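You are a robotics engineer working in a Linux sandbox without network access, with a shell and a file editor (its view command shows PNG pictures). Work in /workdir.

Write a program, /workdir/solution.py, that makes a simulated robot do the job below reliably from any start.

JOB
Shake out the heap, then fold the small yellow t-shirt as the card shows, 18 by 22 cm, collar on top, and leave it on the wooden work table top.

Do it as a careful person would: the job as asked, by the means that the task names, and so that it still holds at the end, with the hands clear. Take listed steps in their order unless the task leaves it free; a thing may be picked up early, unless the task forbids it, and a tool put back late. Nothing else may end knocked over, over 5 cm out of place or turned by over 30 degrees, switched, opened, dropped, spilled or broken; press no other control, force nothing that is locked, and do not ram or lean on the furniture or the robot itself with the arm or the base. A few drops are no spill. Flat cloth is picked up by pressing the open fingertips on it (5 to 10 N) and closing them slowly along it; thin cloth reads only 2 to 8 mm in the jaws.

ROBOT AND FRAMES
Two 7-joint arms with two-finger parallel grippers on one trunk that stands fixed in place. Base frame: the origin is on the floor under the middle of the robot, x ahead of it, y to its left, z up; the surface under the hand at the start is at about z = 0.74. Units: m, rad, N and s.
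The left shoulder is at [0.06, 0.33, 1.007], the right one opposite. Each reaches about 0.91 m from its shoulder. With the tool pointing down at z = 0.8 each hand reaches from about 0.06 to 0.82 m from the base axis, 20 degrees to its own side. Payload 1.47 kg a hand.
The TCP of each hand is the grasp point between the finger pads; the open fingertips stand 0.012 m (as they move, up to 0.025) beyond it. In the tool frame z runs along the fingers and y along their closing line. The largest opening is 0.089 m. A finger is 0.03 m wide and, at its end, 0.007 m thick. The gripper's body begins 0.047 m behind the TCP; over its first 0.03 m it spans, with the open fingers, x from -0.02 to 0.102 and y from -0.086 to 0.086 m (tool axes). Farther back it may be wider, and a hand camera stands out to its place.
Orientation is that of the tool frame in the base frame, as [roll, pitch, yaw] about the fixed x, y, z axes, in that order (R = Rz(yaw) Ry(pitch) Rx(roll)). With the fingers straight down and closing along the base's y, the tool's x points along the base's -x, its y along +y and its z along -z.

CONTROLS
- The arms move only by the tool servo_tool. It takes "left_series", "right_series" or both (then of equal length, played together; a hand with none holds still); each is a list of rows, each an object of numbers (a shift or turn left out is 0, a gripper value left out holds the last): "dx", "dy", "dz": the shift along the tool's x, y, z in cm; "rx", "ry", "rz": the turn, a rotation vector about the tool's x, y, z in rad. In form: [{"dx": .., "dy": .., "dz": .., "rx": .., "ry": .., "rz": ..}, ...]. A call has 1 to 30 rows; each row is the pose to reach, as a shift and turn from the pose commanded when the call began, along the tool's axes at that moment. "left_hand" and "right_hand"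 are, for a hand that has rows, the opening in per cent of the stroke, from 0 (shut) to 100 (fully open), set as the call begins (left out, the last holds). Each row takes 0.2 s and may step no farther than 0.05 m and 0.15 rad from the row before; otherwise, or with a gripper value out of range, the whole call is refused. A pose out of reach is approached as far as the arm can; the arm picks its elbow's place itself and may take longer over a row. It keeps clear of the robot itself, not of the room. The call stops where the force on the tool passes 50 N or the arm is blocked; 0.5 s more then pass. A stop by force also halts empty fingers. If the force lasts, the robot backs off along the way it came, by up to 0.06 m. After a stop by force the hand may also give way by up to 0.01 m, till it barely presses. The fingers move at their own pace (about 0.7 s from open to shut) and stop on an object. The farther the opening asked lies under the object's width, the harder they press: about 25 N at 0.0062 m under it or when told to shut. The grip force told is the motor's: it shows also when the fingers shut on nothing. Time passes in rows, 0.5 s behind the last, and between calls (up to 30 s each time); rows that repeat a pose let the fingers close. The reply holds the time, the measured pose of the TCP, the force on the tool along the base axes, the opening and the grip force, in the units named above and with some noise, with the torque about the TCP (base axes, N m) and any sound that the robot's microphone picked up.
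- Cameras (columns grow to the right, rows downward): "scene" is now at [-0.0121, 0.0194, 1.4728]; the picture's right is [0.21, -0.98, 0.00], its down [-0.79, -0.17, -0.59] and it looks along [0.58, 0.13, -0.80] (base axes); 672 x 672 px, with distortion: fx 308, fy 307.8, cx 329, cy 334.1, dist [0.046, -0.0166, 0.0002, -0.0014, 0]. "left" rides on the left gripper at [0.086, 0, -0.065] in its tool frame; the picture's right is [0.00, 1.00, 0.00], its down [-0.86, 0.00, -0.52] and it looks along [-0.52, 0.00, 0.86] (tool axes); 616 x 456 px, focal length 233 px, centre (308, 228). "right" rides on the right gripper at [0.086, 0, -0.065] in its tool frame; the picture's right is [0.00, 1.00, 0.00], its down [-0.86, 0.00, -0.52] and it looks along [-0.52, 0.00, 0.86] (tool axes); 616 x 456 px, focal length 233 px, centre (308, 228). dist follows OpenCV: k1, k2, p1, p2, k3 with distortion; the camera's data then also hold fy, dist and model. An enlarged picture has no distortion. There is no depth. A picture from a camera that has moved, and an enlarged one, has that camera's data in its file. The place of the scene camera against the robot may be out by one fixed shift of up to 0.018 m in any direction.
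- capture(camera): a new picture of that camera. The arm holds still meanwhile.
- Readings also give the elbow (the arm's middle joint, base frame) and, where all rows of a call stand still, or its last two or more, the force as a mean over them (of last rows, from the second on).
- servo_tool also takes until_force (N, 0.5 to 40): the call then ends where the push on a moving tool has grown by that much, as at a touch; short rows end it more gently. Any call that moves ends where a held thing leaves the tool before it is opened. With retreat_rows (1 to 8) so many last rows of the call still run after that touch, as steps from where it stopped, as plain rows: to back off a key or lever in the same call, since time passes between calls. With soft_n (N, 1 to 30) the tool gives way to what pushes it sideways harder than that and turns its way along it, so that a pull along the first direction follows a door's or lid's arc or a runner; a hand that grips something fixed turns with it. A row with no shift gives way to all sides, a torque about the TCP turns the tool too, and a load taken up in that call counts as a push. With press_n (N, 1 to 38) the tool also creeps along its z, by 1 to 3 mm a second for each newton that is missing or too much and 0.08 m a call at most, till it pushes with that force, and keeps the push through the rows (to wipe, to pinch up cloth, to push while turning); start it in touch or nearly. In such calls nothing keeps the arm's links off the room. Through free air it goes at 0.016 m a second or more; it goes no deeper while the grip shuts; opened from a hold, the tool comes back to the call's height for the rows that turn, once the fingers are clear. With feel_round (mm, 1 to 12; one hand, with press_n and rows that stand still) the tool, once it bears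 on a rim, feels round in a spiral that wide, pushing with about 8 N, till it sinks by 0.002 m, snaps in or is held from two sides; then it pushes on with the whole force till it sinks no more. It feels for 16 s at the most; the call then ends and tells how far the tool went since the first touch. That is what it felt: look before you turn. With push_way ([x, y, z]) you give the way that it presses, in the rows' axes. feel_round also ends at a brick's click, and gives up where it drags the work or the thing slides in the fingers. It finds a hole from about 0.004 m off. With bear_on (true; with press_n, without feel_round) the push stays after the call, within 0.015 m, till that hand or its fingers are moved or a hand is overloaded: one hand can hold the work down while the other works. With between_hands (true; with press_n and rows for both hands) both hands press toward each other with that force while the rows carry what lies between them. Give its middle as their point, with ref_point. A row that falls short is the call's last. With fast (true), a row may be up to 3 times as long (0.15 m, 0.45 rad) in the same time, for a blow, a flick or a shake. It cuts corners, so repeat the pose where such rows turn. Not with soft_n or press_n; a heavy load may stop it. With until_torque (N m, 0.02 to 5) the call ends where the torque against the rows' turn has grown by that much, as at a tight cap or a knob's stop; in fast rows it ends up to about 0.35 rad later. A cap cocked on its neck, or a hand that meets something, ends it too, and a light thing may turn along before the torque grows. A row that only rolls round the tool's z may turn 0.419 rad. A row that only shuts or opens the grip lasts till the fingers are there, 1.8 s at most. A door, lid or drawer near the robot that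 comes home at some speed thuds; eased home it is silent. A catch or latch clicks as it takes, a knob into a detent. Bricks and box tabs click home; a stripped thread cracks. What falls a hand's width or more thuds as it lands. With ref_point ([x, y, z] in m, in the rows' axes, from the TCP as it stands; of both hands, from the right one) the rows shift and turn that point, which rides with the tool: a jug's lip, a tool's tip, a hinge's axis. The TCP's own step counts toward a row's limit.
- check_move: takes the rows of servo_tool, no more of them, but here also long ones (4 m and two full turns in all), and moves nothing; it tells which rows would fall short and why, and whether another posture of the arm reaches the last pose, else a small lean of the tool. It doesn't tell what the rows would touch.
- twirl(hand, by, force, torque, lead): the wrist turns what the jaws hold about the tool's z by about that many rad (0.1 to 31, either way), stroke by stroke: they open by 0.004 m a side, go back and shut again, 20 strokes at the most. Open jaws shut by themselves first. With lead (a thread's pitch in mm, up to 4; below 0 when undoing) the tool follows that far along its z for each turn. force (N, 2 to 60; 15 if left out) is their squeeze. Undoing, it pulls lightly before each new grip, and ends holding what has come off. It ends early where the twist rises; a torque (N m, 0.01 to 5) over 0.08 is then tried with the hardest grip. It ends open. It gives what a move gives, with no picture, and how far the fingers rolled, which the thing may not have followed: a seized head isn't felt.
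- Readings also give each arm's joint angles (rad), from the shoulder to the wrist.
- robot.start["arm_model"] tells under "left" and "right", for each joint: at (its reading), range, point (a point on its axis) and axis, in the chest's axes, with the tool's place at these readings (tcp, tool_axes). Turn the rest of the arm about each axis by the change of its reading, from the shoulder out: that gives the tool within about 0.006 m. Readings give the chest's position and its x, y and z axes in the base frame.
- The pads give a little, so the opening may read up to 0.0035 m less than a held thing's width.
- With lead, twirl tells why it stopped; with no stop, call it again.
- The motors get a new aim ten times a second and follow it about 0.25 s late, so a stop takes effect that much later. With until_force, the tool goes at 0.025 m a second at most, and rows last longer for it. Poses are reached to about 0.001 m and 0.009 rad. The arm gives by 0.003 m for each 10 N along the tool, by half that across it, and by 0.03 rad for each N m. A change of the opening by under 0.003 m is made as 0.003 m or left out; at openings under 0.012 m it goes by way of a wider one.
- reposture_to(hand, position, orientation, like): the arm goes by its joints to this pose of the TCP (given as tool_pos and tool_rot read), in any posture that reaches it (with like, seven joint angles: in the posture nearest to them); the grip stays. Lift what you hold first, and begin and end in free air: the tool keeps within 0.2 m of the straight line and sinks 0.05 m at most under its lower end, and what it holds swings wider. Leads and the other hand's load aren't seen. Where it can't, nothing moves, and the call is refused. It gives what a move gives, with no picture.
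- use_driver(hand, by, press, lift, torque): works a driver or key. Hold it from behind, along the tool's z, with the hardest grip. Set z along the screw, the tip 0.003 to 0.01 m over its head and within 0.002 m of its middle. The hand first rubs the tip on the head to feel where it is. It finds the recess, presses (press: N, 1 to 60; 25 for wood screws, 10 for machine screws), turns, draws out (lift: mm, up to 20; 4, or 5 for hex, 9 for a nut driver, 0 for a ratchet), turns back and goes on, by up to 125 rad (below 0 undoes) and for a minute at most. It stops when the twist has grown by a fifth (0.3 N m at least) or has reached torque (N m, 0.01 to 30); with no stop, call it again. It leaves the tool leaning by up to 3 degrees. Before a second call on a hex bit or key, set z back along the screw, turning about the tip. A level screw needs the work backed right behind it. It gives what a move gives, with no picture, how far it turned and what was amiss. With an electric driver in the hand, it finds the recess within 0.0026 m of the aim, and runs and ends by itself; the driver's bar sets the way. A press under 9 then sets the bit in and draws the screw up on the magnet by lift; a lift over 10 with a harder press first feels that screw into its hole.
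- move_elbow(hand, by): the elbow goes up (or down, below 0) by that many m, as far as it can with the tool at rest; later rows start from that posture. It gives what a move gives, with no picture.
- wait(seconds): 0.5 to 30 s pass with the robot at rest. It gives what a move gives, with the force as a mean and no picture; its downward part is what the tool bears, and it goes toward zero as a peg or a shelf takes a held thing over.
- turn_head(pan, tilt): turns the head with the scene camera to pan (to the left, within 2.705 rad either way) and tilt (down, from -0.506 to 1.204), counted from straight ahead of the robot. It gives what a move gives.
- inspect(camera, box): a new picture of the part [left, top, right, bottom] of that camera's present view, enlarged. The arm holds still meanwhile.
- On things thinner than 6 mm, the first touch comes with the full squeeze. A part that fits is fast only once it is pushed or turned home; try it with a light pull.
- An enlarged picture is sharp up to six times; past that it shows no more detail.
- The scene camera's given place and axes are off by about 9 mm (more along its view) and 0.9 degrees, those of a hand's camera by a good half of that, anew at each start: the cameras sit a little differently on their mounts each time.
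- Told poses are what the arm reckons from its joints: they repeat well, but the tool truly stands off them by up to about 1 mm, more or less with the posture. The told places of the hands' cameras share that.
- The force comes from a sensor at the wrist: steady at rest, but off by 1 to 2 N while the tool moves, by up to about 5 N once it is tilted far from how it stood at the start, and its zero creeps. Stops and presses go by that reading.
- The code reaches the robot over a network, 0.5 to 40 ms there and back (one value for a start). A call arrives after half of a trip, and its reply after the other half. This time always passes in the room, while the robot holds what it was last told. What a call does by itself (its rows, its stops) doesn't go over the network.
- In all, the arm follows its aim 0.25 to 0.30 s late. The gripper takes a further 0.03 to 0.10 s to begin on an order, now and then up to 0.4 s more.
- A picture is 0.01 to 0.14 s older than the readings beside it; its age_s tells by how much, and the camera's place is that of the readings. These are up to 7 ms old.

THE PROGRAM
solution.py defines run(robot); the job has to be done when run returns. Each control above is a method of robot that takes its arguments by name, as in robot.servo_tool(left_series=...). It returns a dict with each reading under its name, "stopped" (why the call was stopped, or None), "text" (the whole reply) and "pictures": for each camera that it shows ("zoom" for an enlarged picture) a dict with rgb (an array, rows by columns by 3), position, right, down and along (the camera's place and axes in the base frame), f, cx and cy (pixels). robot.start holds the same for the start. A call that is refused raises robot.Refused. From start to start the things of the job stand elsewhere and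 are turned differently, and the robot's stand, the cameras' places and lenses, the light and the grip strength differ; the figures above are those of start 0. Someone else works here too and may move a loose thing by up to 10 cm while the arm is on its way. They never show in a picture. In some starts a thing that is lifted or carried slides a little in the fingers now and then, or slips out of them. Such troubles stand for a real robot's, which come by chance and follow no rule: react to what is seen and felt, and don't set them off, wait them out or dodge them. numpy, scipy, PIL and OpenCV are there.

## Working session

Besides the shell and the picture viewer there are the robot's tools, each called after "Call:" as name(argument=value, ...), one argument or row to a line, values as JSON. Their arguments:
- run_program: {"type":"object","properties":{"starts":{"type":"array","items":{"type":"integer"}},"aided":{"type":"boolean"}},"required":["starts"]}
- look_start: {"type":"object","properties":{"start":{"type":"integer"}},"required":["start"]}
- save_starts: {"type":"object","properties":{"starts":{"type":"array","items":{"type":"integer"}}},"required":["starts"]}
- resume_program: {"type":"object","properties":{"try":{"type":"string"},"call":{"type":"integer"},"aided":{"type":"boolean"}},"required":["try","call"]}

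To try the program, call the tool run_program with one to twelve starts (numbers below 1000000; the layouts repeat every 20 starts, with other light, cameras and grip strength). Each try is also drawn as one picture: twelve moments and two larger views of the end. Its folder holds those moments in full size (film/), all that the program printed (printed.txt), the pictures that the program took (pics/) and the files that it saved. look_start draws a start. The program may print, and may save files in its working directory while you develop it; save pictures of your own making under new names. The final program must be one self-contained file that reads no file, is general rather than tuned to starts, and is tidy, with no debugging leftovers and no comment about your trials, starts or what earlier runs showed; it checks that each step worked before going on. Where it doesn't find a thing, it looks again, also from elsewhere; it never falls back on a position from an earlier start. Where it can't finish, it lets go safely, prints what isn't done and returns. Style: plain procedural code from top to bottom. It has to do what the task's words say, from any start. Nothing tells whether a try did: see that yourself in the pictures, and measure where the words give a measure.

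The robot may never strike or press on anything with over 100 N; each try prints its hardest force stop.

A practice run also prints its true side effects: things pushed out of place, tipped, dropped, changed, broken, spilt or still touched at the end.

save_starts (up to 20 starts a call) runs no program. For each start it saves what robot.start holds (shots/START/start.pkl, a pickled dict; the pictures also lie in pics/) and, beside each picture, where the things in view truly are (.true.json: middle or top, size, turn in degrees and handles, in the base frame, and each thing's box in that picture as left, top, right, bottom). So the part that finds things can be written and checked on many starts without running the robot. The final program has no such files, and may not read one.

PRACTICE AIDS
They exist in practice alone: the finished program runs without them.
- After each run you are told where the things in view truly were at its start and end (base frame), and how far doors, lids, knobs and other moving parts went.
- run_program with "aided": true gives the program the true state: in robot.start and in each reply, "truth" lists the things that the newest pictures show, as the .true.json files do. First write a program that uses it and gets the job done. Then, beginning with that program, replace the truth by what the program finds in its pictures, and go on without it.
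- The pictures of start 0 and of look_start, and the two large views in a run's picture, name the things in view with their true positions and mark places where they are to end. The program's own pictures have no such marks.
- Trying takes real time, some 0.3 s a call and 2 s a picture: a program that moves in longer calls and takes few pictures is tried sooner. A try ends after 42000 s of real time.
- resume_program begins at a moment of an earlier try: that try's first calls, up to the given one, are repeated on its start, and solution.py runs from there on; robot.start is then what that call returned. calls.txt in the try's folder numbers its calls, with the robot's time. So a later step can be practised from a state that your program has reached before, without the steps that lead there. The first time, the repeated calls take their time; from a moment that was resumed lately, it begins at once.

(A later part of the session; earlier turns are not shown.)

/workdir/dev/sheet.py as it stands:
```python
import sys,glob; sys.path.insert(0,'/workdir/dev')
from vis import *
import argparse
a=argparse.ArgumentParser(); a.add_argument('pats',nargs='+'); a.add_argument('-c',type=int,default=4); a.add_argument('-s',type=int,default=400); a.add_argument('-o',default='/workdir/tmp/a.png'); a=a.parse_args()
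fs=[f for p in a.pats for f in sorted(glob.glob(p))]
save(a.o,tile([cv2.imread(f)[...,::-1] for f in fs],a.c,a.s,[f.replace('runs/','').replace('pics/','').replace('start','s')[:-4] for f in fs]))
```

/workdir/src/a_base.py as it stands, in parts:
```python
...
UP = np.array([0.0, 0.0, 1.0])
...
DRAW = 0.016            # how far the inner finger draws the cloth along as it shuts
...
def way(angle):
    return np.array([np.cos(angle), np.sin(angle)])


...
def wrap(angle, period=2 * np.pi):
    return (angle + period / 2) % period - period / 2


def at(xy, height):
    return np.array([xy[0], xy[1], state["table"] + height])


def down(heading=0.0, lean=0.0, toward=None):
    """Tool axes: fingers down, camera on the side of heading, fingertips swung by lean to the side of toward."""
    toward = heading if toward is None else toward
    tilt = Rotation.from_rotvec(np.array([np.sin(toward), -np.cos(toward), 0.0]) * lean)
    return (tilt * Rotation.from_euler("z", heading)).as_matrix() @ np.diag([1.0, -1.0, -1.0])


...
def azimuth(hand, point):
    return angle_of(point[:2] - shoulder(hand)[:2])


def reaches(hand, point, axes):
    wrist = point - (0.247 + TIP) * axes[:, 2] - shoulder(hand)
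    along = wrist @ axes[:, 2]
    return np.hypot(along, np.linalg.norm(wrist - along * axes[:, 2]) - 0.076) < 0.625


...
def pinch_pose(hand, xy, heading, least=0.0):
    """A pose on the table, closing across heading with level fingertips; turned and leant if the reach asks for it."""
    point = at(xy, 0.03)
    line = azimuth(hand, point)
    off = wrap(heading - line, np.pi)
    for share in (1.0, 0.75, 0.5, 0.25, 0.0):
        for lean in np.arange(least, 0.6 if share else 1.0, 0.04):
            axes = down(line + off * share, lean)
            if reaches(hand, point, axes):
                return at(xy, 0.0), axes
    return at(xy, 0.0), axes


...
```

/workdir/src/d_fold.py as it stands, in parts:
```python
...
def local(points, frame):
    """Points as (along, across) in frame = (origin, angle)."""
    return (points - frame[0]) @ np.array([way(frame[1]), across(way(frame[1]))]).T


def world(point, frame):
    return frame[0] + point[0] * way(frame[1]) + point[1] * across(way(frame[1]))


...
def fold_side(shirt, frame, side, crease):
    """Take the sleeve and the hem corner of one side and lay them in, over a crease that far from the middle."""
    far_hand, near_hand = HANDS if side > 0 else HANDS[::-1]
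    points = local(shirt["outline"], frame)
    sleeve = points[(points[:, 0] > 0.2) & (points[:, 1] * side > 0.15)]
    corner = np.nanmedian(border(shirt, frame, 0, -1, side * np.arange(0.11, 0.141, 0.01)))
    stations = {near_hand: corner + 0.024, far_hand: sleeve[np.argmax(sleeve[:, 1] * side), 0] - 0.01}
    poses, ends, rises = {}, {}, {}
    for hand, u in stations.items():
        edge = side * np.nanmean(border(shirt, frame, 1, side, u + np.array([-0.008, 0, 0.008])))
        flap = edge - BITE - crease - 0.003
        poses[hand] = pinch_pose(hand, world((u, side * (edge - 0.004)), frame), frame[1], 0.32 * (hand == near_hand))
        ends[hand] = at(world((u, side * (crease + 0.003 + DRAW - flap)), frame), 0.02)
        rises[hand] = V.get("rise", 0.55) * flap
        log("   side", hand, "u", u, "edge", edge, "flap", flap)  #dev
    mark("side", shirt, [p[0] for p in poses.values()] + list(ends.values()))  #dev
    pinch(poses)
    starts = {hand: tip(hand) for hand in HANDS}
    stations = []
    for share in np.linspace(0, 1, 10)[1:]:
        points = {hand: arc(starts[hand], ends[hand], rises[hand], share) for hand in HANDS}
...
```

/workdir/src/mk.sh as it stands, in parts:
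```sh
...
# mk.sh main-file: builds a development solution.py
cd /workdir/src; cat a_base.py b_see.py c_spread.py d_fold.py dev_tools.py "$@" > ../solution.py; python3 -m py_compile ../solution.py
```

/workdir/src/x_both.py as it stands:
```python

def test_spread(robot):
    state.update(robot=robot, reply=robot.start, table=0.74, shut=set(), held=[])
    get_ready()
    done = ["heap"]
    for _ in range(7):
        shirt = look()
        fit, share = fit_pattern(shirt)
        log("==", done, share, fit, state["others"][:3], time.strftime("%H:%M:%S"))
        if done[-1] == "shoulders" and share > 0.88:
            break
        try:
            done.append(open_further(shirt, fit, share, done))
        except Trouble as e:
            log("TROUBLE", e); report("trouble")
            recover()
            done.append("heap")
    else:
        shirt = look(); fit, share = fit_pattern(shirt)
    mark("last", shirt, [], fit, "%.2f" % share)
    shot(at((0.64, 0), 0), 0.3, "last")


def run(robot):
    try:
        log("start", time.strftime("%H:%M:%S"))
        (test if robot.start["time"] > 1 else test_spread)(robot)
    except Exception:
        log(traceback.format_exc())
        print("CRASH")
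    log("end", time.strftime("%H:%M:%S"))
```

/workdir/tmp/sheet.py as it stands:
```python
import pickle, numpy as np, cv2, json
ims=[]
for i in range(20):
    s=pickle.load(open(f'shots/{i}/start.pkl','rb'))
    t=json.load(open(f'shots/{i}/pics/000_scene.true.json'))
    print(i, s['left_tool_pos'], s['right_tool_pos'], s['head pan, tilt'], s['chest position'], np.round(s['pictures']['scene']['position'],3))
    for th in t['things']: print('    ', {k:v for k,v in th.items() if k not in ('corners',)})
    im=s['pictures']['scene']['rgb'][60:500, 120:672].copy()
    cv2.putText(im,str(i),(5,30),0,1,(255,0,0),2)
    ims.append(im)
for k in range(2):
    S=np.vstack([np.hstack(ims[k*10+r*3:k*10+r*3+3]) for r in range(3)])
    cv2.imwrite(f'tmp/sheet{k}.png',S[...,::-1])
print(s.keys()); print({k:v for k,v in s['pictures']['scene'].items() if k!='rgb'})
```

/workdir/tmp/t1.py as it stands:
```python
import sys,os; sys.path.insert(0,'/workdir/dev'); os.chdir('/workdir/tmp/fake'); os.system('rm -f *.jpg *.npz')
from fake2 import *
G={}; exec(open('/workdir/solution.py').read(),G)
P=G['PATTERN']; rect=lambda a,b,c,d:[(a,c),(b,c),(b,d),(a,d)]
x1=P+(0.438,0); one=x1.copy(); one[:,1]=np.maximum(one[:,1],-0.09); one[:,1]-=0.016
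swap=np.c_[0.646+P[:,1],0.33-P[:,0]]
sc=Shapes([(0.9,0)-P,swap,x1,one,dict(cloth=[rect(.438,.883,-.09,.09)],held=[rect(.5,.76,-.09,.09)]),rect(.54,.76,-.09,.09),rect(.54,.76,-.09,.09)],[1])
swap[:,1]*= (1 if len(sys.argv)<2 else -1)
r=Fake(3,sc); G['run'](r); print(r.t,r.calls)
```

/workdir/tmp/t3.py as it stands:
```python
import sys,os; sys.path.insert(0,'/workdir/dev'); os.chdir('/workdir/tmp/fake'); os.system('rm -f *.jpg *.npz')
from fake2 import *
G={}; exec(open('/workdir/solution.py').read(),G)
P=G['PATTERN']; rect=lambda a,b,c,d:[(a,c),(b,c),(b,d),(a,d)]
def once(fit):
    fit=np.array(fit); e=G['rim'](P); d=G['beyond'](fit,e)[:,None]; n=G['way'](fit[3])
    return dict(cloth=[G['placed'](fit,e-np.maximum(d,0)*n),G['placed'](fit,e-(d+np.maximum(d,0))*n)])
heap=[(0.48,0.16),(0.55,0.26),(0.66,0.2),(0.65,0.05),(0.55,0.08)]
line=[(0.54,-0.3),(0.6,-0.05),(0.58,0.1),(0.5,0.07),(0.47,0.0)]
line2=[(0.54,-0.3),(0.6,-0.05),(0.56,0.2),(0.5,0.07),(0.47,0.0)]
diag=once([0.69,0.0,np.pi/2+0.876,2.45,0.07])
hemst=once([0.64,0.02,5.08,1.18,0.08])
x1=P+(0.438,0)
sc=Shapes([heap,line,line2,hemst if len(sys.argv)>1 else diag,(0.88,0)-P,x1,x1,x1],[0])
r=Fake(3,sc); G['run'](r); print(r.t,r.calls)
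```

```bash
cd /workdir/src && cat > /workdir/dev/ed.py <<'E'
def sub(f,a,b,n=1):
    f='/workdir/src/'+f; s=open(f).read(); assert s.count(a)>=1,(f,a); assert n==0 or s.count(a)==n,(f,a,s.count(a)); open(f,'w').write(s.replace(a,b))
E
python3 - <<'E'
import sys; sys.path.insert(0,'/workdir/dev')
from ed import sub
sub('a_base.py','''    point = at(xy, 0.03)
    line = azimuth(hand, point)
    off = wrap(heading - line, np.pi)
    for share in (1.0, 0.75, 0.5, 0.25, 0.0):
        for lean in np.arange(least, 0.6 if share else 1.0, 0.04):
            axes = down(line + off * share, lean)
            if reaches(hand, point, axes):
                return at(xy, 0.0), axes
    return at(xy, 0.0), axes''','''    line = azimuth(hand, xy)
    off = wrap(heading - line, np.pi)
    for share in (1.0, 0.75, 0.5, 0.25, 0.0):
        for lean in np.arange(least, 0.6 if share else 1.0, 0.04):
            axes = down(line + off * share, lean)
            point = at(xy + way(line + off * share) * min(0.01, 0.04 * lean), 0.0)
            if reaches(hand, point + UP * 0.03, axes):
                return point, axes
    return point, axes''')
sub('d_fold.py','corner + 0.024','corner + 0.016')
sub('d_fold.py','''        ends[hand] = at(world((u, side * (crease + 0.003 + DRAW - flap)), frame), 0.02)''','''        ends[hand] = at(world((local(poses[hand][0][:2], frame)[0], side * (crease + 0.003 + DRAW - flap)), frame), 0.02)''')
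E
./mk.sh x_foldtest.py x_both.py; cd ..; python3 tmp/t3.py; python3 tmp/t1.py | tail -1; sed -i 's/r=Fake(3,sc); /r=Fake(3,sc); r.start["time"]=5; /' tmp/t1.py; python3 tmp/t1.py | tail -1; grep -c Trace tmp/fake/log.txt
```

```text
83.40000000000003 61
52.60000000000001 39
97.00000000000001 69
0
```

Call:
resume_program(
  try="006_start3",
  call=50,
  aided=true,
)

```text
start 3: the program ran to its end; ended at 139 s after 50 calls; force stops 0; side effects: fair tee is still touched; picture: runs/007_start3/film.png
truly, at the start (base frame, m): wooden work table top top [0.805, -0.105, 0.74], turned -90.0 degrees; small yellow t-shirt middle [0.579, 0.152, 0.774], its own corners (two of the hem, then the upper outer ends) [[0.648, 0.152, 0.742], [0.591, 0.152, 0.741], [0.55, 0.246, 0.741], [0.638, 0.07, 0.745]], the middle of its top edge [0.488, 0.157, 0.741], 21% lying open
truly, at the end (base frame, m): wooden work table top top [0.805, -0.105, 0.74], turned -90.0 degrees; small yellow t-shirt middle [0.657, 0.028, 0.745], its own corners (two of the hem, then the upper outer ends) [[0.436, -0.056, 0.752], [0.428, 0.151, 0.741], [0.763, 0.242, 0.745], [0.747, 0.04, 0.754]], the middle of its top edge [0.853, 0.011, 0.742], 78% lying open; water bottle middle [0.6, 0.61, 0.906], turned 90.0 degrees; shirt folding card middle [1.067, -0.035, 0.876], turned -96.0 degrees
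CRASH
```

Call:
run_program(
  starts=[0,1,2,4],
  aided=true,
)

```text
start 0: the program ran to its end; ended at 179 s after 107 calls; force stops 0; side effects: none; picture: runs/008_start0/film.png
truly, at the start (base frame, m): wooden work table top top [0.805, -0.105, 0.74], turned -90.0 degrees; small yellow t-shirt middle [0.579, 0.152, 0.774], its own corners (two of the hem, then the upper outer ends) [[0.648, 0.152, 0.742], [0.591, 0.152, 0.741], [0.55, 0.246, 0.741], [0.638, 0.07, 0.745]], the middle of its top edge [0.488, 0.157, 0.741], 21% lying open
truly, at the end (base frame, m): wooden work table top top [0.805, -0.105, 0.74], turned -90.0 degrees; small yellow t-shirt middle [0.661, -0.003, 0.743], its own corners (two of the hem, then the upper outer ends) [[0.432, -0.155, 0.743], [0.442, 0.16, 0.753], [0.786, 0.233, 0.746], [0.748, -0.234, 0.742]], the middle of its top edge [0.86, -0.02, 0.742], 98% lying open
truly, parts that move: evening pill organizer tuesday lid turns from 0 (shut) to 110 (open) degrees: -0 at the start, -0 to -0 on the way, -0 at the end; evening pill organizer monday lid turns from 0 (shut) to 110 (open) degrees: -0 at the start, -0 to -0 on the way, -0 at the end

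start 1: the program ran to its end; ended at 188 s after 111 calls; force stops 0; side effects: none; picture: runs/008_start1/film.png
truly, at the start (base frame, m): wooden work table top top [0.805, -0.105, 0.74], turned -90.0 degrees; small yellow t-shirt middle [0.591, 0.158, 0.774], its own corners (two of the hem, then the upper outer ends) [[0.522, 0.158, 0.742], [0.579, 0.158, 0.741], [0.62, 0.064, 0.741], [0.532, 0.24, 0.745]], the middle of its top edge [0.682, 0.153, 0.741], 20% lying open
truly, at the end (base frame, m): wooden work table top top [0.805, -0.105, 0.74], turned -90.0 degrees; small yellow t-shirt middle [0.597, -0.002, 0.742], its own corners (two of the hem, then the upper outer ends) [[0.524, 0.064, 0.742], [0.8, 0.157, 0.749], [0.789, -0.174, 0.751], [0.385, -0.011, 0.667]], the middle of its top edge [0.53, -0.174, 0.742], 79% lying open

start 2: the program ran to its end; ended at 180 s after 108 calls; force stops 0; side effects: none; picture: runs/008_start2/film.png
truly, at the start (base frame, m): wooden work table top top [0.805, -0.105, 0.74], turned -90.0 degrees; small yellow t-shirt middle [0.591, 0.158, 0.774], its own corners (two of the hem, then the upper outer ends) [[0.522, 0.158, 0.742], [0.579, 0.158, 0.741], [0.62, 0.064, 0.741], [0.532, 0.24, 0.745]], the middle of its top edge [0.682, 0.153, 0.741], 20% lying open
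truly, at the end (base frame, m): wooden work table top top [0.805, -0.105, 0.74], turned -90.0 degrees; small yellow t-shirt middle [0.742, 0.045, 0.749], its own corners (two of the hem, then the upper outer ends) [[0.791, -0.234, 0.753], [0.619, -0.052, 0.742], [0.778, 0.265, 0.747], [0.637, 0.02, 0.741]], the middle of its top edge [0.783, 0.227, 0.755], 44% lying open
truly, parts that move: evening pill organizer tuesday lid turns from 0 (shut) to 110 (open) degrees: -0 at the start, -0 to -0 on the way, -0 at the end; evening pill organizer monday lid turns from 0 (shut) to 110 (open) degrees: -0 at the start, -0 to -0 on the way, -0 at the end

start 4: the program ran to its end; ended at 182 s after 106 calls; force stops 0; side effects: none; picture: runs/008_start4/film.png
truly, at the start (base frame, m): wooden work table top top [0.805, -0.105, 0.74], turned -90.0 degrees; small yellow t-shirt middle [0.579, 0.152, 0.774], its own corners (two of the hem, then the upper outer ends) [[0.648, 0.152, 0.742], [0.591, 0.152, 0.741], [0.55, 0.246, 0.741], [0.638, 0.07, 0.745]], the middle of its top edge [0.488, 0.157, 0.741], 21% lying open
truly, at the end (base frame, m): wooden work table top top [0.805, -0.105, 0.74], turned -90.0 degrees; small yellow t-shirt middle [0.558, -0.067, 0.755], its own corners (two of the hem, then the upper outer ends) [[0.56, -0.087, 0.769], [0.576, -0.275, 0.765], [0.496, -0.034, 0.741], [0.518, 0.105, 0.761]], the middle of its top edge [0.625, 0.089, 0.743], 36% lying open
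truly, parts that move: evening pill organizer tuesday lid turns from 0 (shut) to 110 (open) degrees: -0 at the start, -0 to -0 on the way, -0 at the end; evening pill organizer monday lid turns from 0 (shut) to 110 (open) degrees: -0 at the start, -0 to -0 on the way, -0 at the end; evening pill organizer wednesday lid turns from 0 (shut) to 110 (open) degrees: -0 at the start, -0 to -0 on the way, -0 at the end
```

```bash
cd /workdir; grep -v "servo.*real *$" runs/007_start3/log.txt | cut -c1-220 | grep -v "  Q "; grep -h "^start\|^end" runs/008*/log.txt; python3 dev/sheet.py 'runs/007_start3/d*.jpg' -c 4 -s 470
```

```text
start 09:54:23
   mount [-95.75, 59.25, 77.75, 58.5] [4.428, -3.697, -4.424, 0.336, 1.612, 1.492] 2.376
   mount [-95.75, 60.5, 102.0, 62.0] [-1.391, -1.007, 9.753, 1.072, -1.345, -3.469] 4.566
look t 91.6 | l [0.62, 0.15, 1.1] F [0.4, -0.1, 0.0] w 0.0883 | r [0.619, -0.15, 1.101] F [0.0, 0.4, -0.1] w 0.0887
     T H [[0.884, -0.142, 0.754], [0.897, 0.143, 0.755]] S [[0.55, 0.192, 0.76], [0.547, -0.117, 0.755]] N [0.471, 0.0, 0.742] open 0.91 top 0.765 {}
edge 0.404
look t 93.2 | l [0.619, 0.15, 1.099] F [0.5, 0.0, 0.0] w 0.0883 | r [0.62, -0.15, 1.1] F [-0.4, 0.7, 0.4] w 0.0887
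     T H [[0.884, -0.142, 0.754], [0.897, 0.143, 0.755]] S [[0.55, 0.192, 0.76], [0.547, -0.117, 0.755]] N [0.471, 0.0, 0.742] open 0.91 top 0.765 {}
  pressed t 98.4 | l [0.51, 0.153, 0.742] F [-0.1, 0.7, 4.9] w 0.0355 | r [0.505, -0.149, 0.743] F [-0.8, -0.2, 5.2] w 0.0359
     T H [[0.884, -0.142, 0.754], [0.897, 0.143, 0.755]] S [[0.55, 0.192, 0.76], [0.544, -0.118, 0.753]] N [0.471, 0.0, 0.742] open 0.91 top 0.765 {}
  closed t 99.9 | l [0.511, 0.153, 0.743] F [1.3, 0.0, 5.5] w 0.0021 | r [0.506, -0.149, 0.744] F [-0.3, -0.4, 6.7] w 0.0025
     T H [[0.873, -0.146, 0.754], [0.886, 0.14, 0.755]] S [[0.537, 0.192, 0.76], [0.53, -0.118, 0.752]] N [0.461, 0.0, 0.742] open 0.91 top 0.765 {}
  raised t 102.2 | l [0.423, 0.143, 1.162] F [0.0, -0.1, -0.4] w 0.0021 | r [0.423, -0.144, 1.162] F [0.2, 0.5, -0.1] w 0.0025
     T H [[0.45, -0.142, 0.781], [0.413, 0.151, 0.776]] S [[0.462, 0.202, 1.101], [0.475, -0.183, 1.117]] N [0.381, -0.001, 1.114] open 0.18 top 1.172 {}
   half 0.151 pull 0.4
   half 0.159 pull 0.25
   half 0.167 pull 1.15
  shaken t 106.4 | l [0.424, 0.166, 1.166] F [0.1, -0.8, -0.3] w 0.0021 | r [0.424, -0.167, 1.166] F [0.0, 1.2, -0.3] w 0.0025
     T H [[0.438, -0.145, 0.784], [0.436, 0.149, 0.78]] S [[0.425, 0.238, 1.103], [0.451, -0.22, 1.098]] N [0.396, -0.002, 1.179] open 0.14 top 1.199 {}
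   face: blue 0.0 yellow 0.897
  laid t 111.0 | l [0.805, 0.168, 0.758] F [0.2, 0.0, -0.3] w 0.0021 | r [0.806, -0.166, 0.759] F [0.1, 1.3, 0.2] w 0.0025
     T H [[0.436, -0.169, 0.742], [0.428, 0.154, 0.745]] S [[0.764, 0.246, 0.747], [0.763, -0.239, 0.747]] N [0.796, 0.001, 0.786] open 0.92 top 0.802 {}
  released t 113.6 | l [0.793, 0.17, 0.855] F [0.3, -0.1, 0.1] w 0.0485 | r [0.794, -0.168, 0.856] F [-0.2, 0.2, 0.0] w 0.0488
     T H [[0.438, -0.17, 0.742], [0.428, 0.154, 0.745]] S [[0.764, 0.247, 0.748], [0.771, -0.232, 0.747]] N [0.855, 0.008, 0.742] open 1.0 top 0.762 {}
look t 117.7 | l [0.618, 0.15, 1.101] F [0.4, -0.2, -0.1] w 0.0883 | r [0.62, -0.15, 1.101] F [-0.3, 0.1, -0.3] w 0.0887
     T H [[0.438, -0.17, 0.742], [0.428, 0.154, 0.745]] S [[0.764, 0.247, 0.748], [0.771, -0.232, 0.747]] N [0.855, 0.008, 0.742] open 1.0 top 0.762 {}
frame [0.427, -0.008] 0.032
   L [0.165, 0.166, 0.166, 0.165, 0.164, 0.164, 0.163, 0.164, 0.164, 0.165, 0.164, 0.166, 0.205, 0.218, 0.234, 0.245, 0.255, 0.246, 0.213, 0.187, 0.134, 0.081]
   R [-0.161, -0.164, -0.165, -0.165, -0.166, -0.165, -0.165, -0.164, -0.164, -0.163, -0.164, -0.162, -0.203, -0.216, -0.228, -0.239, -0.248, -0.228, -0.205, -0.175, -0.126, -0.075]
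   near [-0.003, -0.002, 0.001, 0.001, 0.0, 0.001, -0.001, -0.0, 0.001]
   far [0.428, 0.436, 0.441, 0.432, 0.428, 0.429, 0.436, 0.438, 0.429]
   side left u 0.014 edge 0.163 flap 0.048
   side right u 0.321 edge 0.246 flap 0.131
      servo 5 rows 2.4 s 10 real   GAP 0.125
      servo 4 rows 1.5 s 15 real   GAP 0.131
  pressed t 123.0 | l [0.457, -0.168, 0.746] F [-1.0, 0.4, 5.2] w 0.0359 | r [0.757, -0.24, 0.743] F [-1.6, 0.6, 5.6] w 0.0355
     T H [[0.44, -0.172, 0.742], [0.428, 0.154, 0.745]] S [[0.764, 0.247, 0.748], [0.772, -0.232, 0.745]] N [0.855, 0.008, 0.742] open 1.0 top 0.762 {}
      servo 3 rows 1.5 s 40 real   GAP 0.150
  closed t 124.5 | l [0.459, -0.167, 0.747] F [-0.1, 1.1, 6.7] w 0.0025 | r [0.757, -0.239, 0.744] F [-1.1, 1.3, 6.1] w 0.0025
     T H [[0.449, -0.168, 0.741], [0.422, 0.137, 0.744]] S [[0.758, 0.239, 0.748], [0.771, -0.238, 0.744]] N [0.853, 0.001, 0.742] open 0.99 top 0.762 {}
      servo 10 rows 2.7 s 71 real  MISS 0.007 
  folded t 127.2 | l [0.452, -0.067, 0.757] F [0.5, 0.6, -0.2] w 0.0025 | r [0.749, 0.022, 0.753] F [0.1, 0.1, 0.1] w 0.0025
     T H [[0.443, -0.07, 0.752], [0.422, 0.137, 0.744]] S [[0.758, 0.239, 0.748], [0.761, 0.023, 0.757]] N [0.854, 0.002, 0.742] open 0.76 top 0.782 {}
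  released t 129.4 | l [0.436, -0.037, 0.849] F [0.2, 0.4, -0.3] w 0.0405 | r [0.732, 0.032, 0.85] F [0.0, 0.2, -0.1] w 0.0405
     T H [[0.438, -0.068, 0.752], [0.422, 0.137, 0.745]] S [[0.758, 0.239, 0.748], [0.748, 0.027, 0.756]] N [0.854, 0.002, 0.742] open 0.77 top 0.783 {}
look t 131.5 | l [0.62, 0.15, 1.1] F [0.3, -0.1, 0.1] w 0.0887 | r [0.621, -0.151, 1.102] F [0.1, 0.6, -0.4] w 0.0887
     T H [[0.438, -0.068, 0.752], [0.422, 0.137, 0.745]] S [[0.758, 0.239, 0.748], [0.748, 0.027, 0.755]] N [0.854, 0.002, 0.742] open 0.77 top 0.783 {}
   L [0.151, 0.15, 0.152, 0.151, 0.15, 0.152, 0.151, 0.152, 0.154, 0.155, 0.155, 0.156, 0.201, 0.214, 0.228, 0.241, 0.247, 0.23, 0.201, 0.169, 0.122, 0.069]
   R [-0.111, -0.112, -0.113, -0.113, -0.112, -0.111, -0.111, -0.11, -0.108, -0.107, -0.108, -0.106, -0.105, -0.104, -0.102, -0.101, -0.102, -0.1, -0.099, -0.098, -0.094, -0.081]
   near [-0.007, -0.006, 0.001, -0.001, -0.002, -0.003, -0.003, -0.004, -0.003]
   far [0.43, 0.444, 0.437, 0.43, 0.426, 0.429, 0.436, 0.432, 0.425]
frame [0.425, -0.008] 0.078 0.116
   side right u 0.017 edge 0.15 flap 0.061
   side left u 0.326 edge 0.228 flap 0.139
  pressed t 137.7 | l [0.734, 0.239, 0.742] F [-1.3, -0.4, 6.5] w 0.0355 | r [0.44, 0.141, 0.748] F [-1.3, -0.3, 5.8] w 0.0365
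     T H [[0.438, -0.068, 0.752], [0.425, 0.139, 0.742]] S [[0.76, 0.239, 0.746], [0.748, 0.027, 0.756]] N [0.854, 0.002, 0.742] open 0.77 top 0.783 {}
Traceback (most recent call last):
  File "solution.py", line 1001, in run
    (test if robot.start["time"] > 1 else test_spread)(robot)
    ~~~~~~~~~~~~~~~~~~~~~~~~~~~~~~~~~~~~~~~~~~~~~~~~~~^^^^^^^
  File "solution.py", line 949, in test
    fold_side(shirt, frame, 1, WIDTH - done)
    ~~~~~~~~~^^^^^^^^^^^^^^^^^^^^^^^^^^^^^^^
  File "solution.py", line 780, in fold_side
    pinch(poses)
    ~~~~~^^^^^^^
  File "solution.py", line 215, in pinch
    play({hand: [(tip(hand) + axes_of(hand)[:, 0] * 0.0002 * k, axes_of(hand)) for k in (1, 2, 1)]
    ~~~~^^^^^^^^^^^^^^^^^^^^^^^^^^^^^^^^^^^^^^^^^^^^^^^^^^^^^^^^^^^^^^^^^^^^^^^^^^^^^^^^^^^^^^^^^^
  File "solution.py", line 156, in play
    raise Trouble("a hand has no cloth in it")
<run_path>.Trouble: a hand has no cloth in it

end 10:07:17
start 10:11:49
end 11:12:24
start 10:11:48
end 11:14:30
start 10:11:49
end 11:12:08
start 10:11:49
end 11:14:56
```

View /workdir/tmp/a.png

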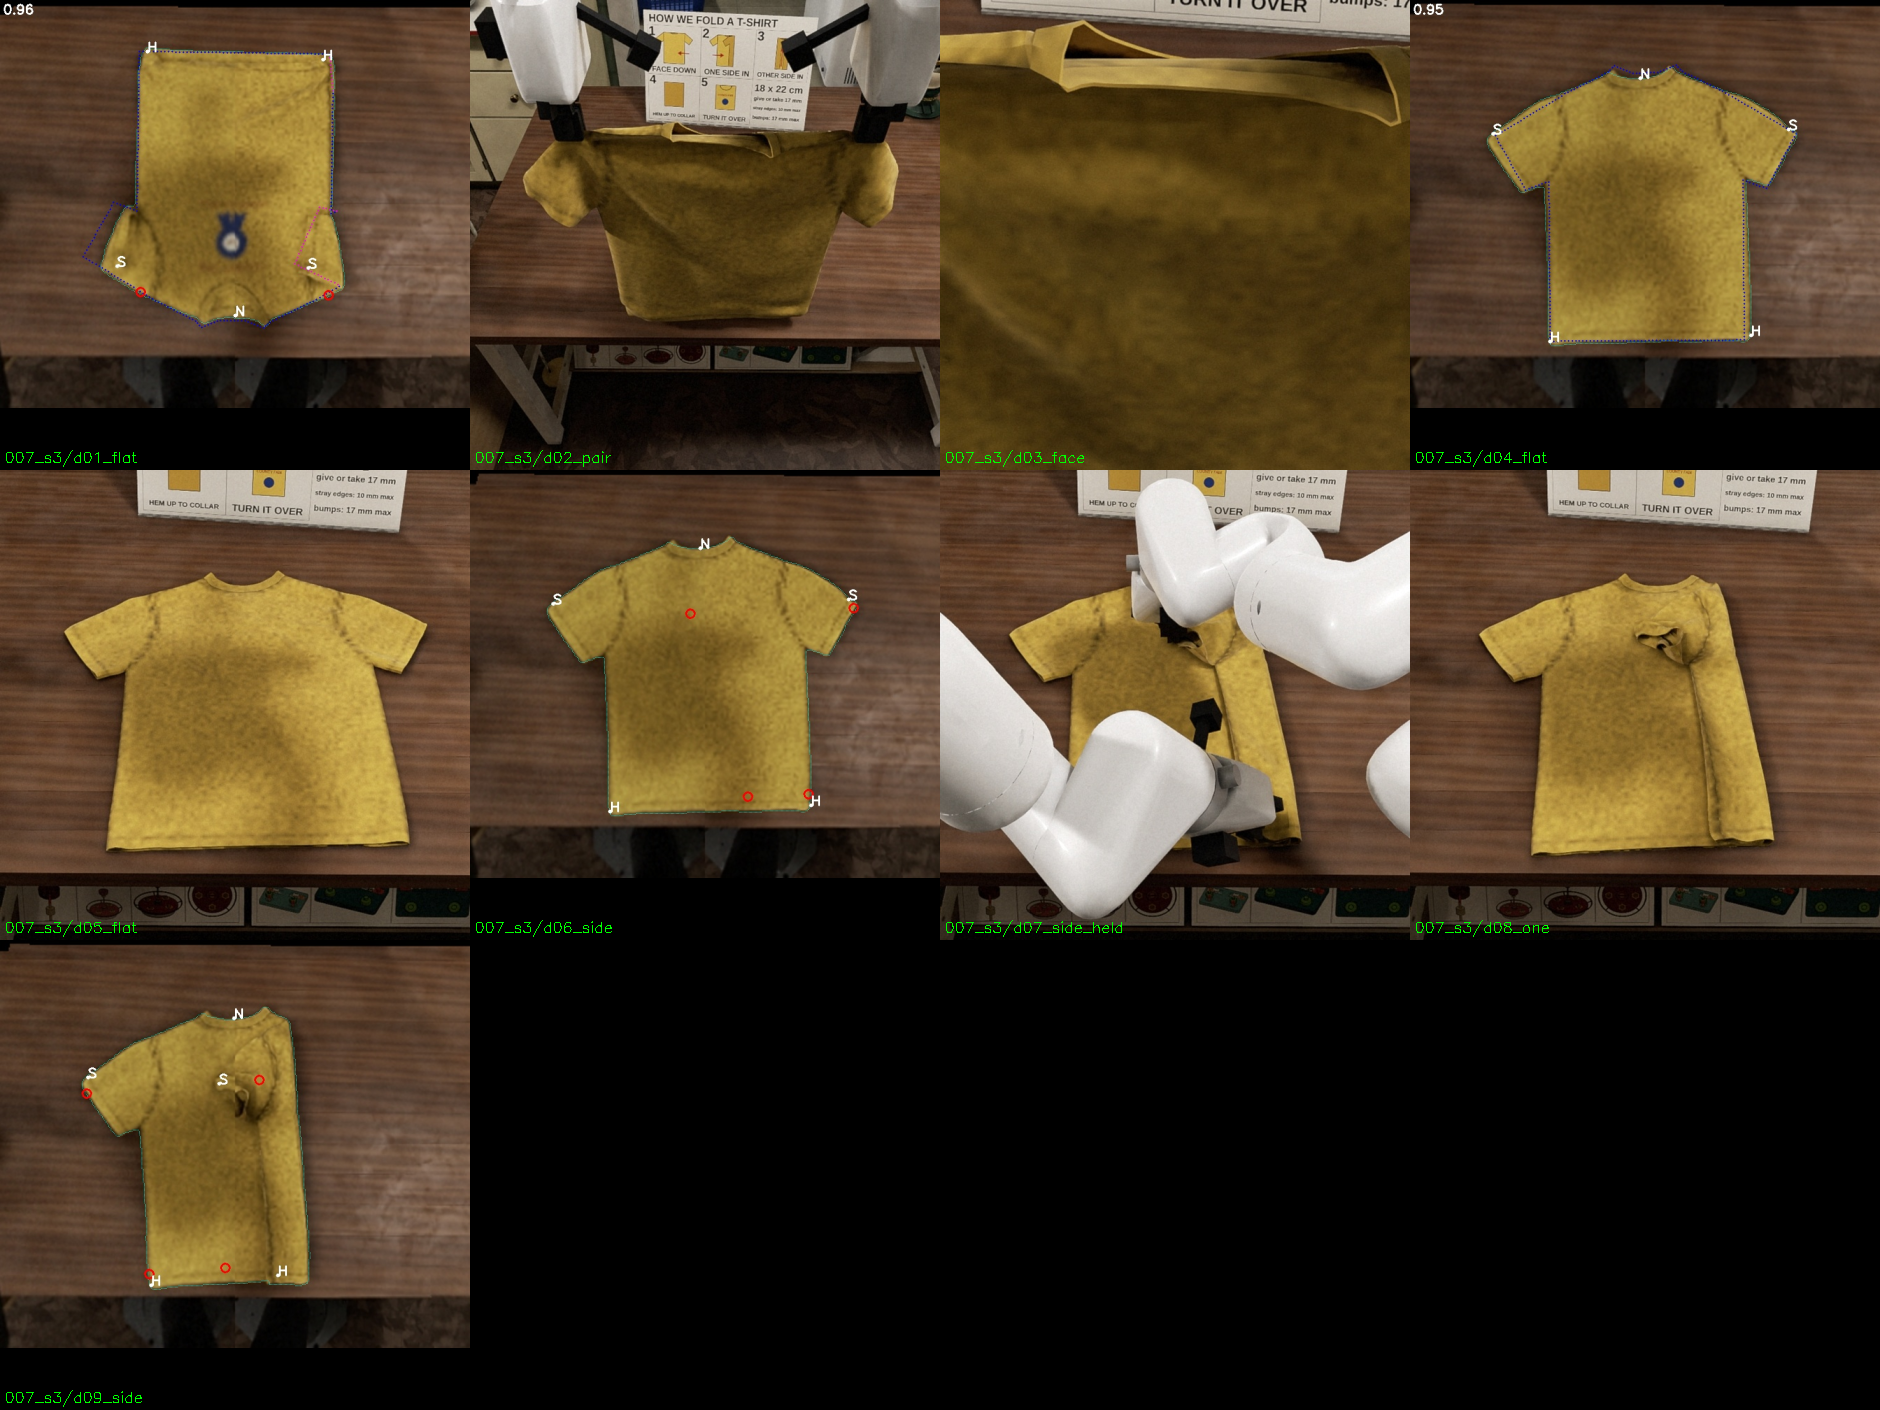

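```bash
cd /workdir; grep "==\|TROUBLE" runs/008*/log.txt; ls runs/008_start0; wc -l src/*.py
```

```text
runs/008_start0/log.txt:== ['heap'] 0.416 [0.652, 0.196, 2.185, 4.712, -0.0] [(np.float64(0.416), [2.19, 4.71, -0.0]), (np.float64(0.414), [2.35, 1.57, -0.0]), (np.float64(0.409), [5.26, 4.71, 0.0])] 10:13:44
runs/008_start0/log.txt:== ['heap', 'line'] 0.667 [0.607, -0.077, 1.587, 4.712, 0.0] [(np.float64(0.667), [1.59, 4.71, 0.0]), (np.float64(0.658), [1.84, 1.57, 0.0]), (np.float64(0.599), [5.97, 0.26, -0.01])] 10:25:14
runs/008_start0/log.txt:== ['heap', 'line', 'line'] 0.797 [0.425, -0.068, 1.901, 1.572, 0.001] [(np.float64(0.797), [1.9, 1.57, 0.0]), (np.float64(0.781), [3.99, 5.95, -0.0]), (np.float64(0.771), [6.24, 3.65, -0.0])] 10:34:56
runs/008_start0/log.txt:== ['heap', 'line', 'line', 'corners'] 0.899 [0.804, 0.026, 4.993, 1.43, 0.002] [(np.float64(0.899), [4.99, 1.43, 0.0]), (np.float64(0.895), [4.72, 1.7, 0.0]), (np.float64(0.892), [1.24, 5.18, 0.02])] 10:46:31
runs/008_start0/log.txt:== ['heap', 'line', 'line', 'corners', 'corners'] 0.912 [0.632, -0.022, 1.904, 4.225, 0.166] [(np.float64(0.912), [1.9, 4.23, 0.17]), (np.float64(0.911), [1.9, 4.23, 0.17]), (np.float64(0.904), [1.89, 3.1, 0.21])] 10:57:42
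runs/008_start0/log.txt:== ['heap', 'line', 'line', 'corners', 'corners', 'shoulders'] 0.96 [0.661, -0.003, -0.032, 1.797, 0.217] [(np.float64(0.96), [-0.03, 1.8, 0.22]), (np.float64(0.96), [-0.04, 5.82, 0.23]), (np.float64(0.959), [-0.03, -0.04, 0.42])] 11:12:22
runs/008_start1/log.txt:== ['heap'] 0.372 [0.661, 0.22, 2.165, 4.712, 0.0] [(np.float64(0.372), [2.16, 4.71, 0.0]), (np.float64(0.369), [5.55, 1.57, -0.0]), (np.float64(0.367), [2.43, 1.57, -0.0])] 10:13:33
runs/008_start1/log.txt:== ['heap', 'line'] 0.663 [0.48, -0.153, 1.935, 1.578, 0.002] [(np.float64(0.663), [1.93, 1.58, 0.0]), (np.float64(0.654), [1.69, 4.71, 0.0]), (np.float64(0.644), [3.85, 6.02, -0.01])] 10:22:33
runs/008_start1/log.txt:== ['heap', 'line', 'line'] 0.712 [0.648, -0.074, 1.304, 4.711, 0.0] [(np.float64(0.712), [1.3, 4.71, 0.0]), (np.float64(0.695), [3.14, 2.89, 0.01]), (np.float64(0.695), [1.74, 1.57, 0.0])] 10:31:59
runs/008_start1/log.txt:== ['heap', 'line', 'line', 'corners'] 0.656 [0.809, 0.013, 1.77, 4.684, 0.004] [(np.float64(0.656), [1.77, 4.68, 0.0]), (np.float64(0.64), [5.86, 0.33, -0.0]), (np.float64(0.64), [3.36, 2.79, 0.0])] 10:41:17
runs/008_start1/log.txt:== ['heap', 'line', 'line', 'corners', 'line'] 0.687 [0.662, -0.095, 1.383, 4.712, -0.0] [(np.float64(0.687), [1.38, 4.71, -0.0]), (np.float64(0.675), [1.68, 1.57, 0.0]), (np.float64(0.636), [3.56, 6.03, -0.01])] 10:50:35
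runs/008_start1/log.txt:== ['heap', 'line', 'line', 'corners', 'line', 'line'] 0.705 [0.646, -0.074, 5.803, 0.265, -0.006] [(np.float64(0.705), [5.8, 0.26, -0.01]), (np.float64(0.698), [3.26, 2.9, 0.02]), (np.float64(0.698), [1.41, 1.57, 0.0])] 10:55:55
runs/008_start1/log.txt:== ['heap', 'line', 'line', 'corners', 'line', 'line', 'corners'] 0.949 [0.733, -0.013, 3.927, 2.36, 0.052] [(np.float64(0.949), [3.93, 2.36, 0.05]), (np.float64(0.945), [3.93, 2.37, 0.05]), (np.float64(0.869), [2.98, 3.31, -0.03])] 11:07:06
runs/008_start2/log.txt:== ['heap'] 0.392 [0.661, 0.212, 2.107, 4.712, 0.0] [(np.float64(0.392), [2.11, 4.71, 0.0]), (np.float64(0.39), [5.48, 1.57, -0.0]), (np.float64(0.389), [1.92, 4.71, -0.0])] 10:13:29
runs/008_start2/log.txt:== ['heap', 'line'] 0.668 [0.486, -0.158, 1.944, 1.571, -0.0] [(np.float64(0.668), [1.94, 1.57, -0.0]), (np.float64(0.663), [1.82, 4.71, 0.0]), (np.float64(0.611), [6.15, 0.25, -0.01])] 10:22:42
runs/008_start2/log.txt:== ['heap', 'line', 'line'] 0.66 [0.631, -0.074, 1.741, 4.712, -0.0] [(np.float64(0.66), [1.74, 4.71, -0.0]), (np.float64(0.644), [5.04, 1.57, -0.0]), (np.float64(0.6), [0.15, 2.88, 0.01])] 10:31:51
runs/008_start2/log.txt:== ['heap', 'line', 'line', 'corners'] 0.566 [0.834, -0.029, 4.748, 1.571, 0.0] [(np.float64(0.566), [4.75, 1.57, 0.0]), (np.float64(0.566), [1.56, 4.71, 0.0]), (np.float64(0.501), [0.61, 5.9, -0.01])] 10:40:38
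runs/008_start2/log.txt:== ['heap', 'line', 'line', 'corners', 'line'] 0.345 [0.657, -0.161, 1.921, 4.712, -0.0] [(np.float64(0.345), [1.92, 4.71, -0.0]), (np.float64(0.344), [2.0, 1.57, -0.0]), (np.float64(0.343), [1.21, 1.57, -0.0])] 10:50:30
runs/008_start2/log.txt:== ['heap', 'line', 'line', 'corners', 'line', 'line'] 0.443 [0.466, 0.192, 4.402, 4.713, -0.0] [(np.float64(0.443), [4.4, 4.71, -0.0]), (np.float64(0.438), [1.56, 1.57, -0.0]), (np.float64(0.402), [0.09, 2.89, 0.01])] 10:56:14
runs/008_start2/log.txt:== ['heap', 'line', 'line', 'corners', 'line', 'line', 'line'] 0.615 [0.608, -0.012, 1.783, 4.712, -0.0] [(np.float64(0.615), [1.78, 4.71, -0.0]), (np.float64(0.612), [1.5, 1.57, 0.0]), (np.float64(0.602), [1.45, 4.71, -0.0])] 11:01:59
runs/008_start4/log.txt:== ['heap'] 0.4 [0.64, 0.206, 2.272, 4.712, 0.0] [(np.float64(0.4), [2.3, 1.57, 0.0]), (np.float64(0.4), [2.27, 4.71, 0.0]), (np.float64(0.398), [5.28, 4.71, 0.0])] 10:13:39
runs/008_start4/log.txt:== ['heap', 'line'] 0.58 [0.445, -0.091, 1.991, 1.571, 0.0] [(np.float64(0.58), [1.99, 1.57, 0.0]), (np.float64(0.576), [1.82, 4.71, -0.0]), (np.float64(0.522), [5.98, 0.26, -0.01])] 10:25:35
runs/008_start4/log.txt:== ['heap', 'line', 'line'] 0.571 [0.469, -0.164, 1.724, 1.57, 0.0] [(np.float64(0.571), [1.72, 1.57, 0.0]), (np.float64(0.562), [1.56, 4.71, 0.0]), (np.float64(0.548), [5.86, 0.26, -0.01])] 10:35:09
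runs/008_start4/log.txt:== ['heap', 'line', 'line', 'corners'] 0.651 [0.822, 0.016, 4.541, 1.607, 0.004] [(np.float64(0.651), [4.54, 1.61, 0.0]), (np.float64(0.617), [2.98, 3.49, -0.0]), (np.float64(0.616), [0.58, 5.91, 0.0])] 10:47:23
runs/008_start4/log.txt:== ['heap', 'line', 'line', 'corners', 'line'] 0.617 [0.624, 0.083, 4.704, 1.562, -0.003] [(np.float64(0.617), [4.7, 1.56, -0.0]), (np.float64(0.609), [0.64, 5.98, -0.0]), (np.float64(0.607), [3.07, 3.48, 0.0])] 10:52:27
runs/008_start4/log.txt:== ['heap', 'line', 'line', 'corners', 'line', 'corners'] 0.785 [0.803, 0.003, 5.45, 0.833, -0.005] [(np.float64(0.785), [5.45, 0.83, -0.0]), (np.float64(0.782), [4.0, 2.28, 0.01]), (np.float64(0.759), [1.67, 4.65, 0.01])] 10:59:49
runs/008_start4/log.txt:== ['heap', 'line', 'line', 'corners', 'line', 'corners', 'line'] 0.63 [0.494, -0.068, 1.592, 1.57, 0.0] [(np.float64(0.63), [1.59, 1.57, 0.0]), (np.float64(0.621), [1.37, 4.72, -0.0]), (np.float64(0.599), [4.65, 4.71, 0.0])] 11:09:17
calls.txt
d01_line.jpg
d02_line.jpg
d03_corners.jpg
d04_pair.jpg
d05_corners.jpg
d06_pair.jpg
d07_shoulders.jpg
d08_pair.jpg
d09_face.jpg
d10_swap.jpg
d11_pair.jpg
d12_last.jpg
d13_last.jpg
film
film.png
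log.txt
m01_line.npz
m02_line.npz
m03_corners.npz
m05_corners.npz
m07_shoulders.npz
m10_swap.npz
m12_last.npz
pics
printed.txt
solution.py
  230 src/a_base.py
  233 src/b_see.py
  257 src/c_spread.py
  139 src/d_fold.py
   55 src/dev_tools.py
   31 src/x_both.py
   60 src/x_foldtest.py
 1005 total
```

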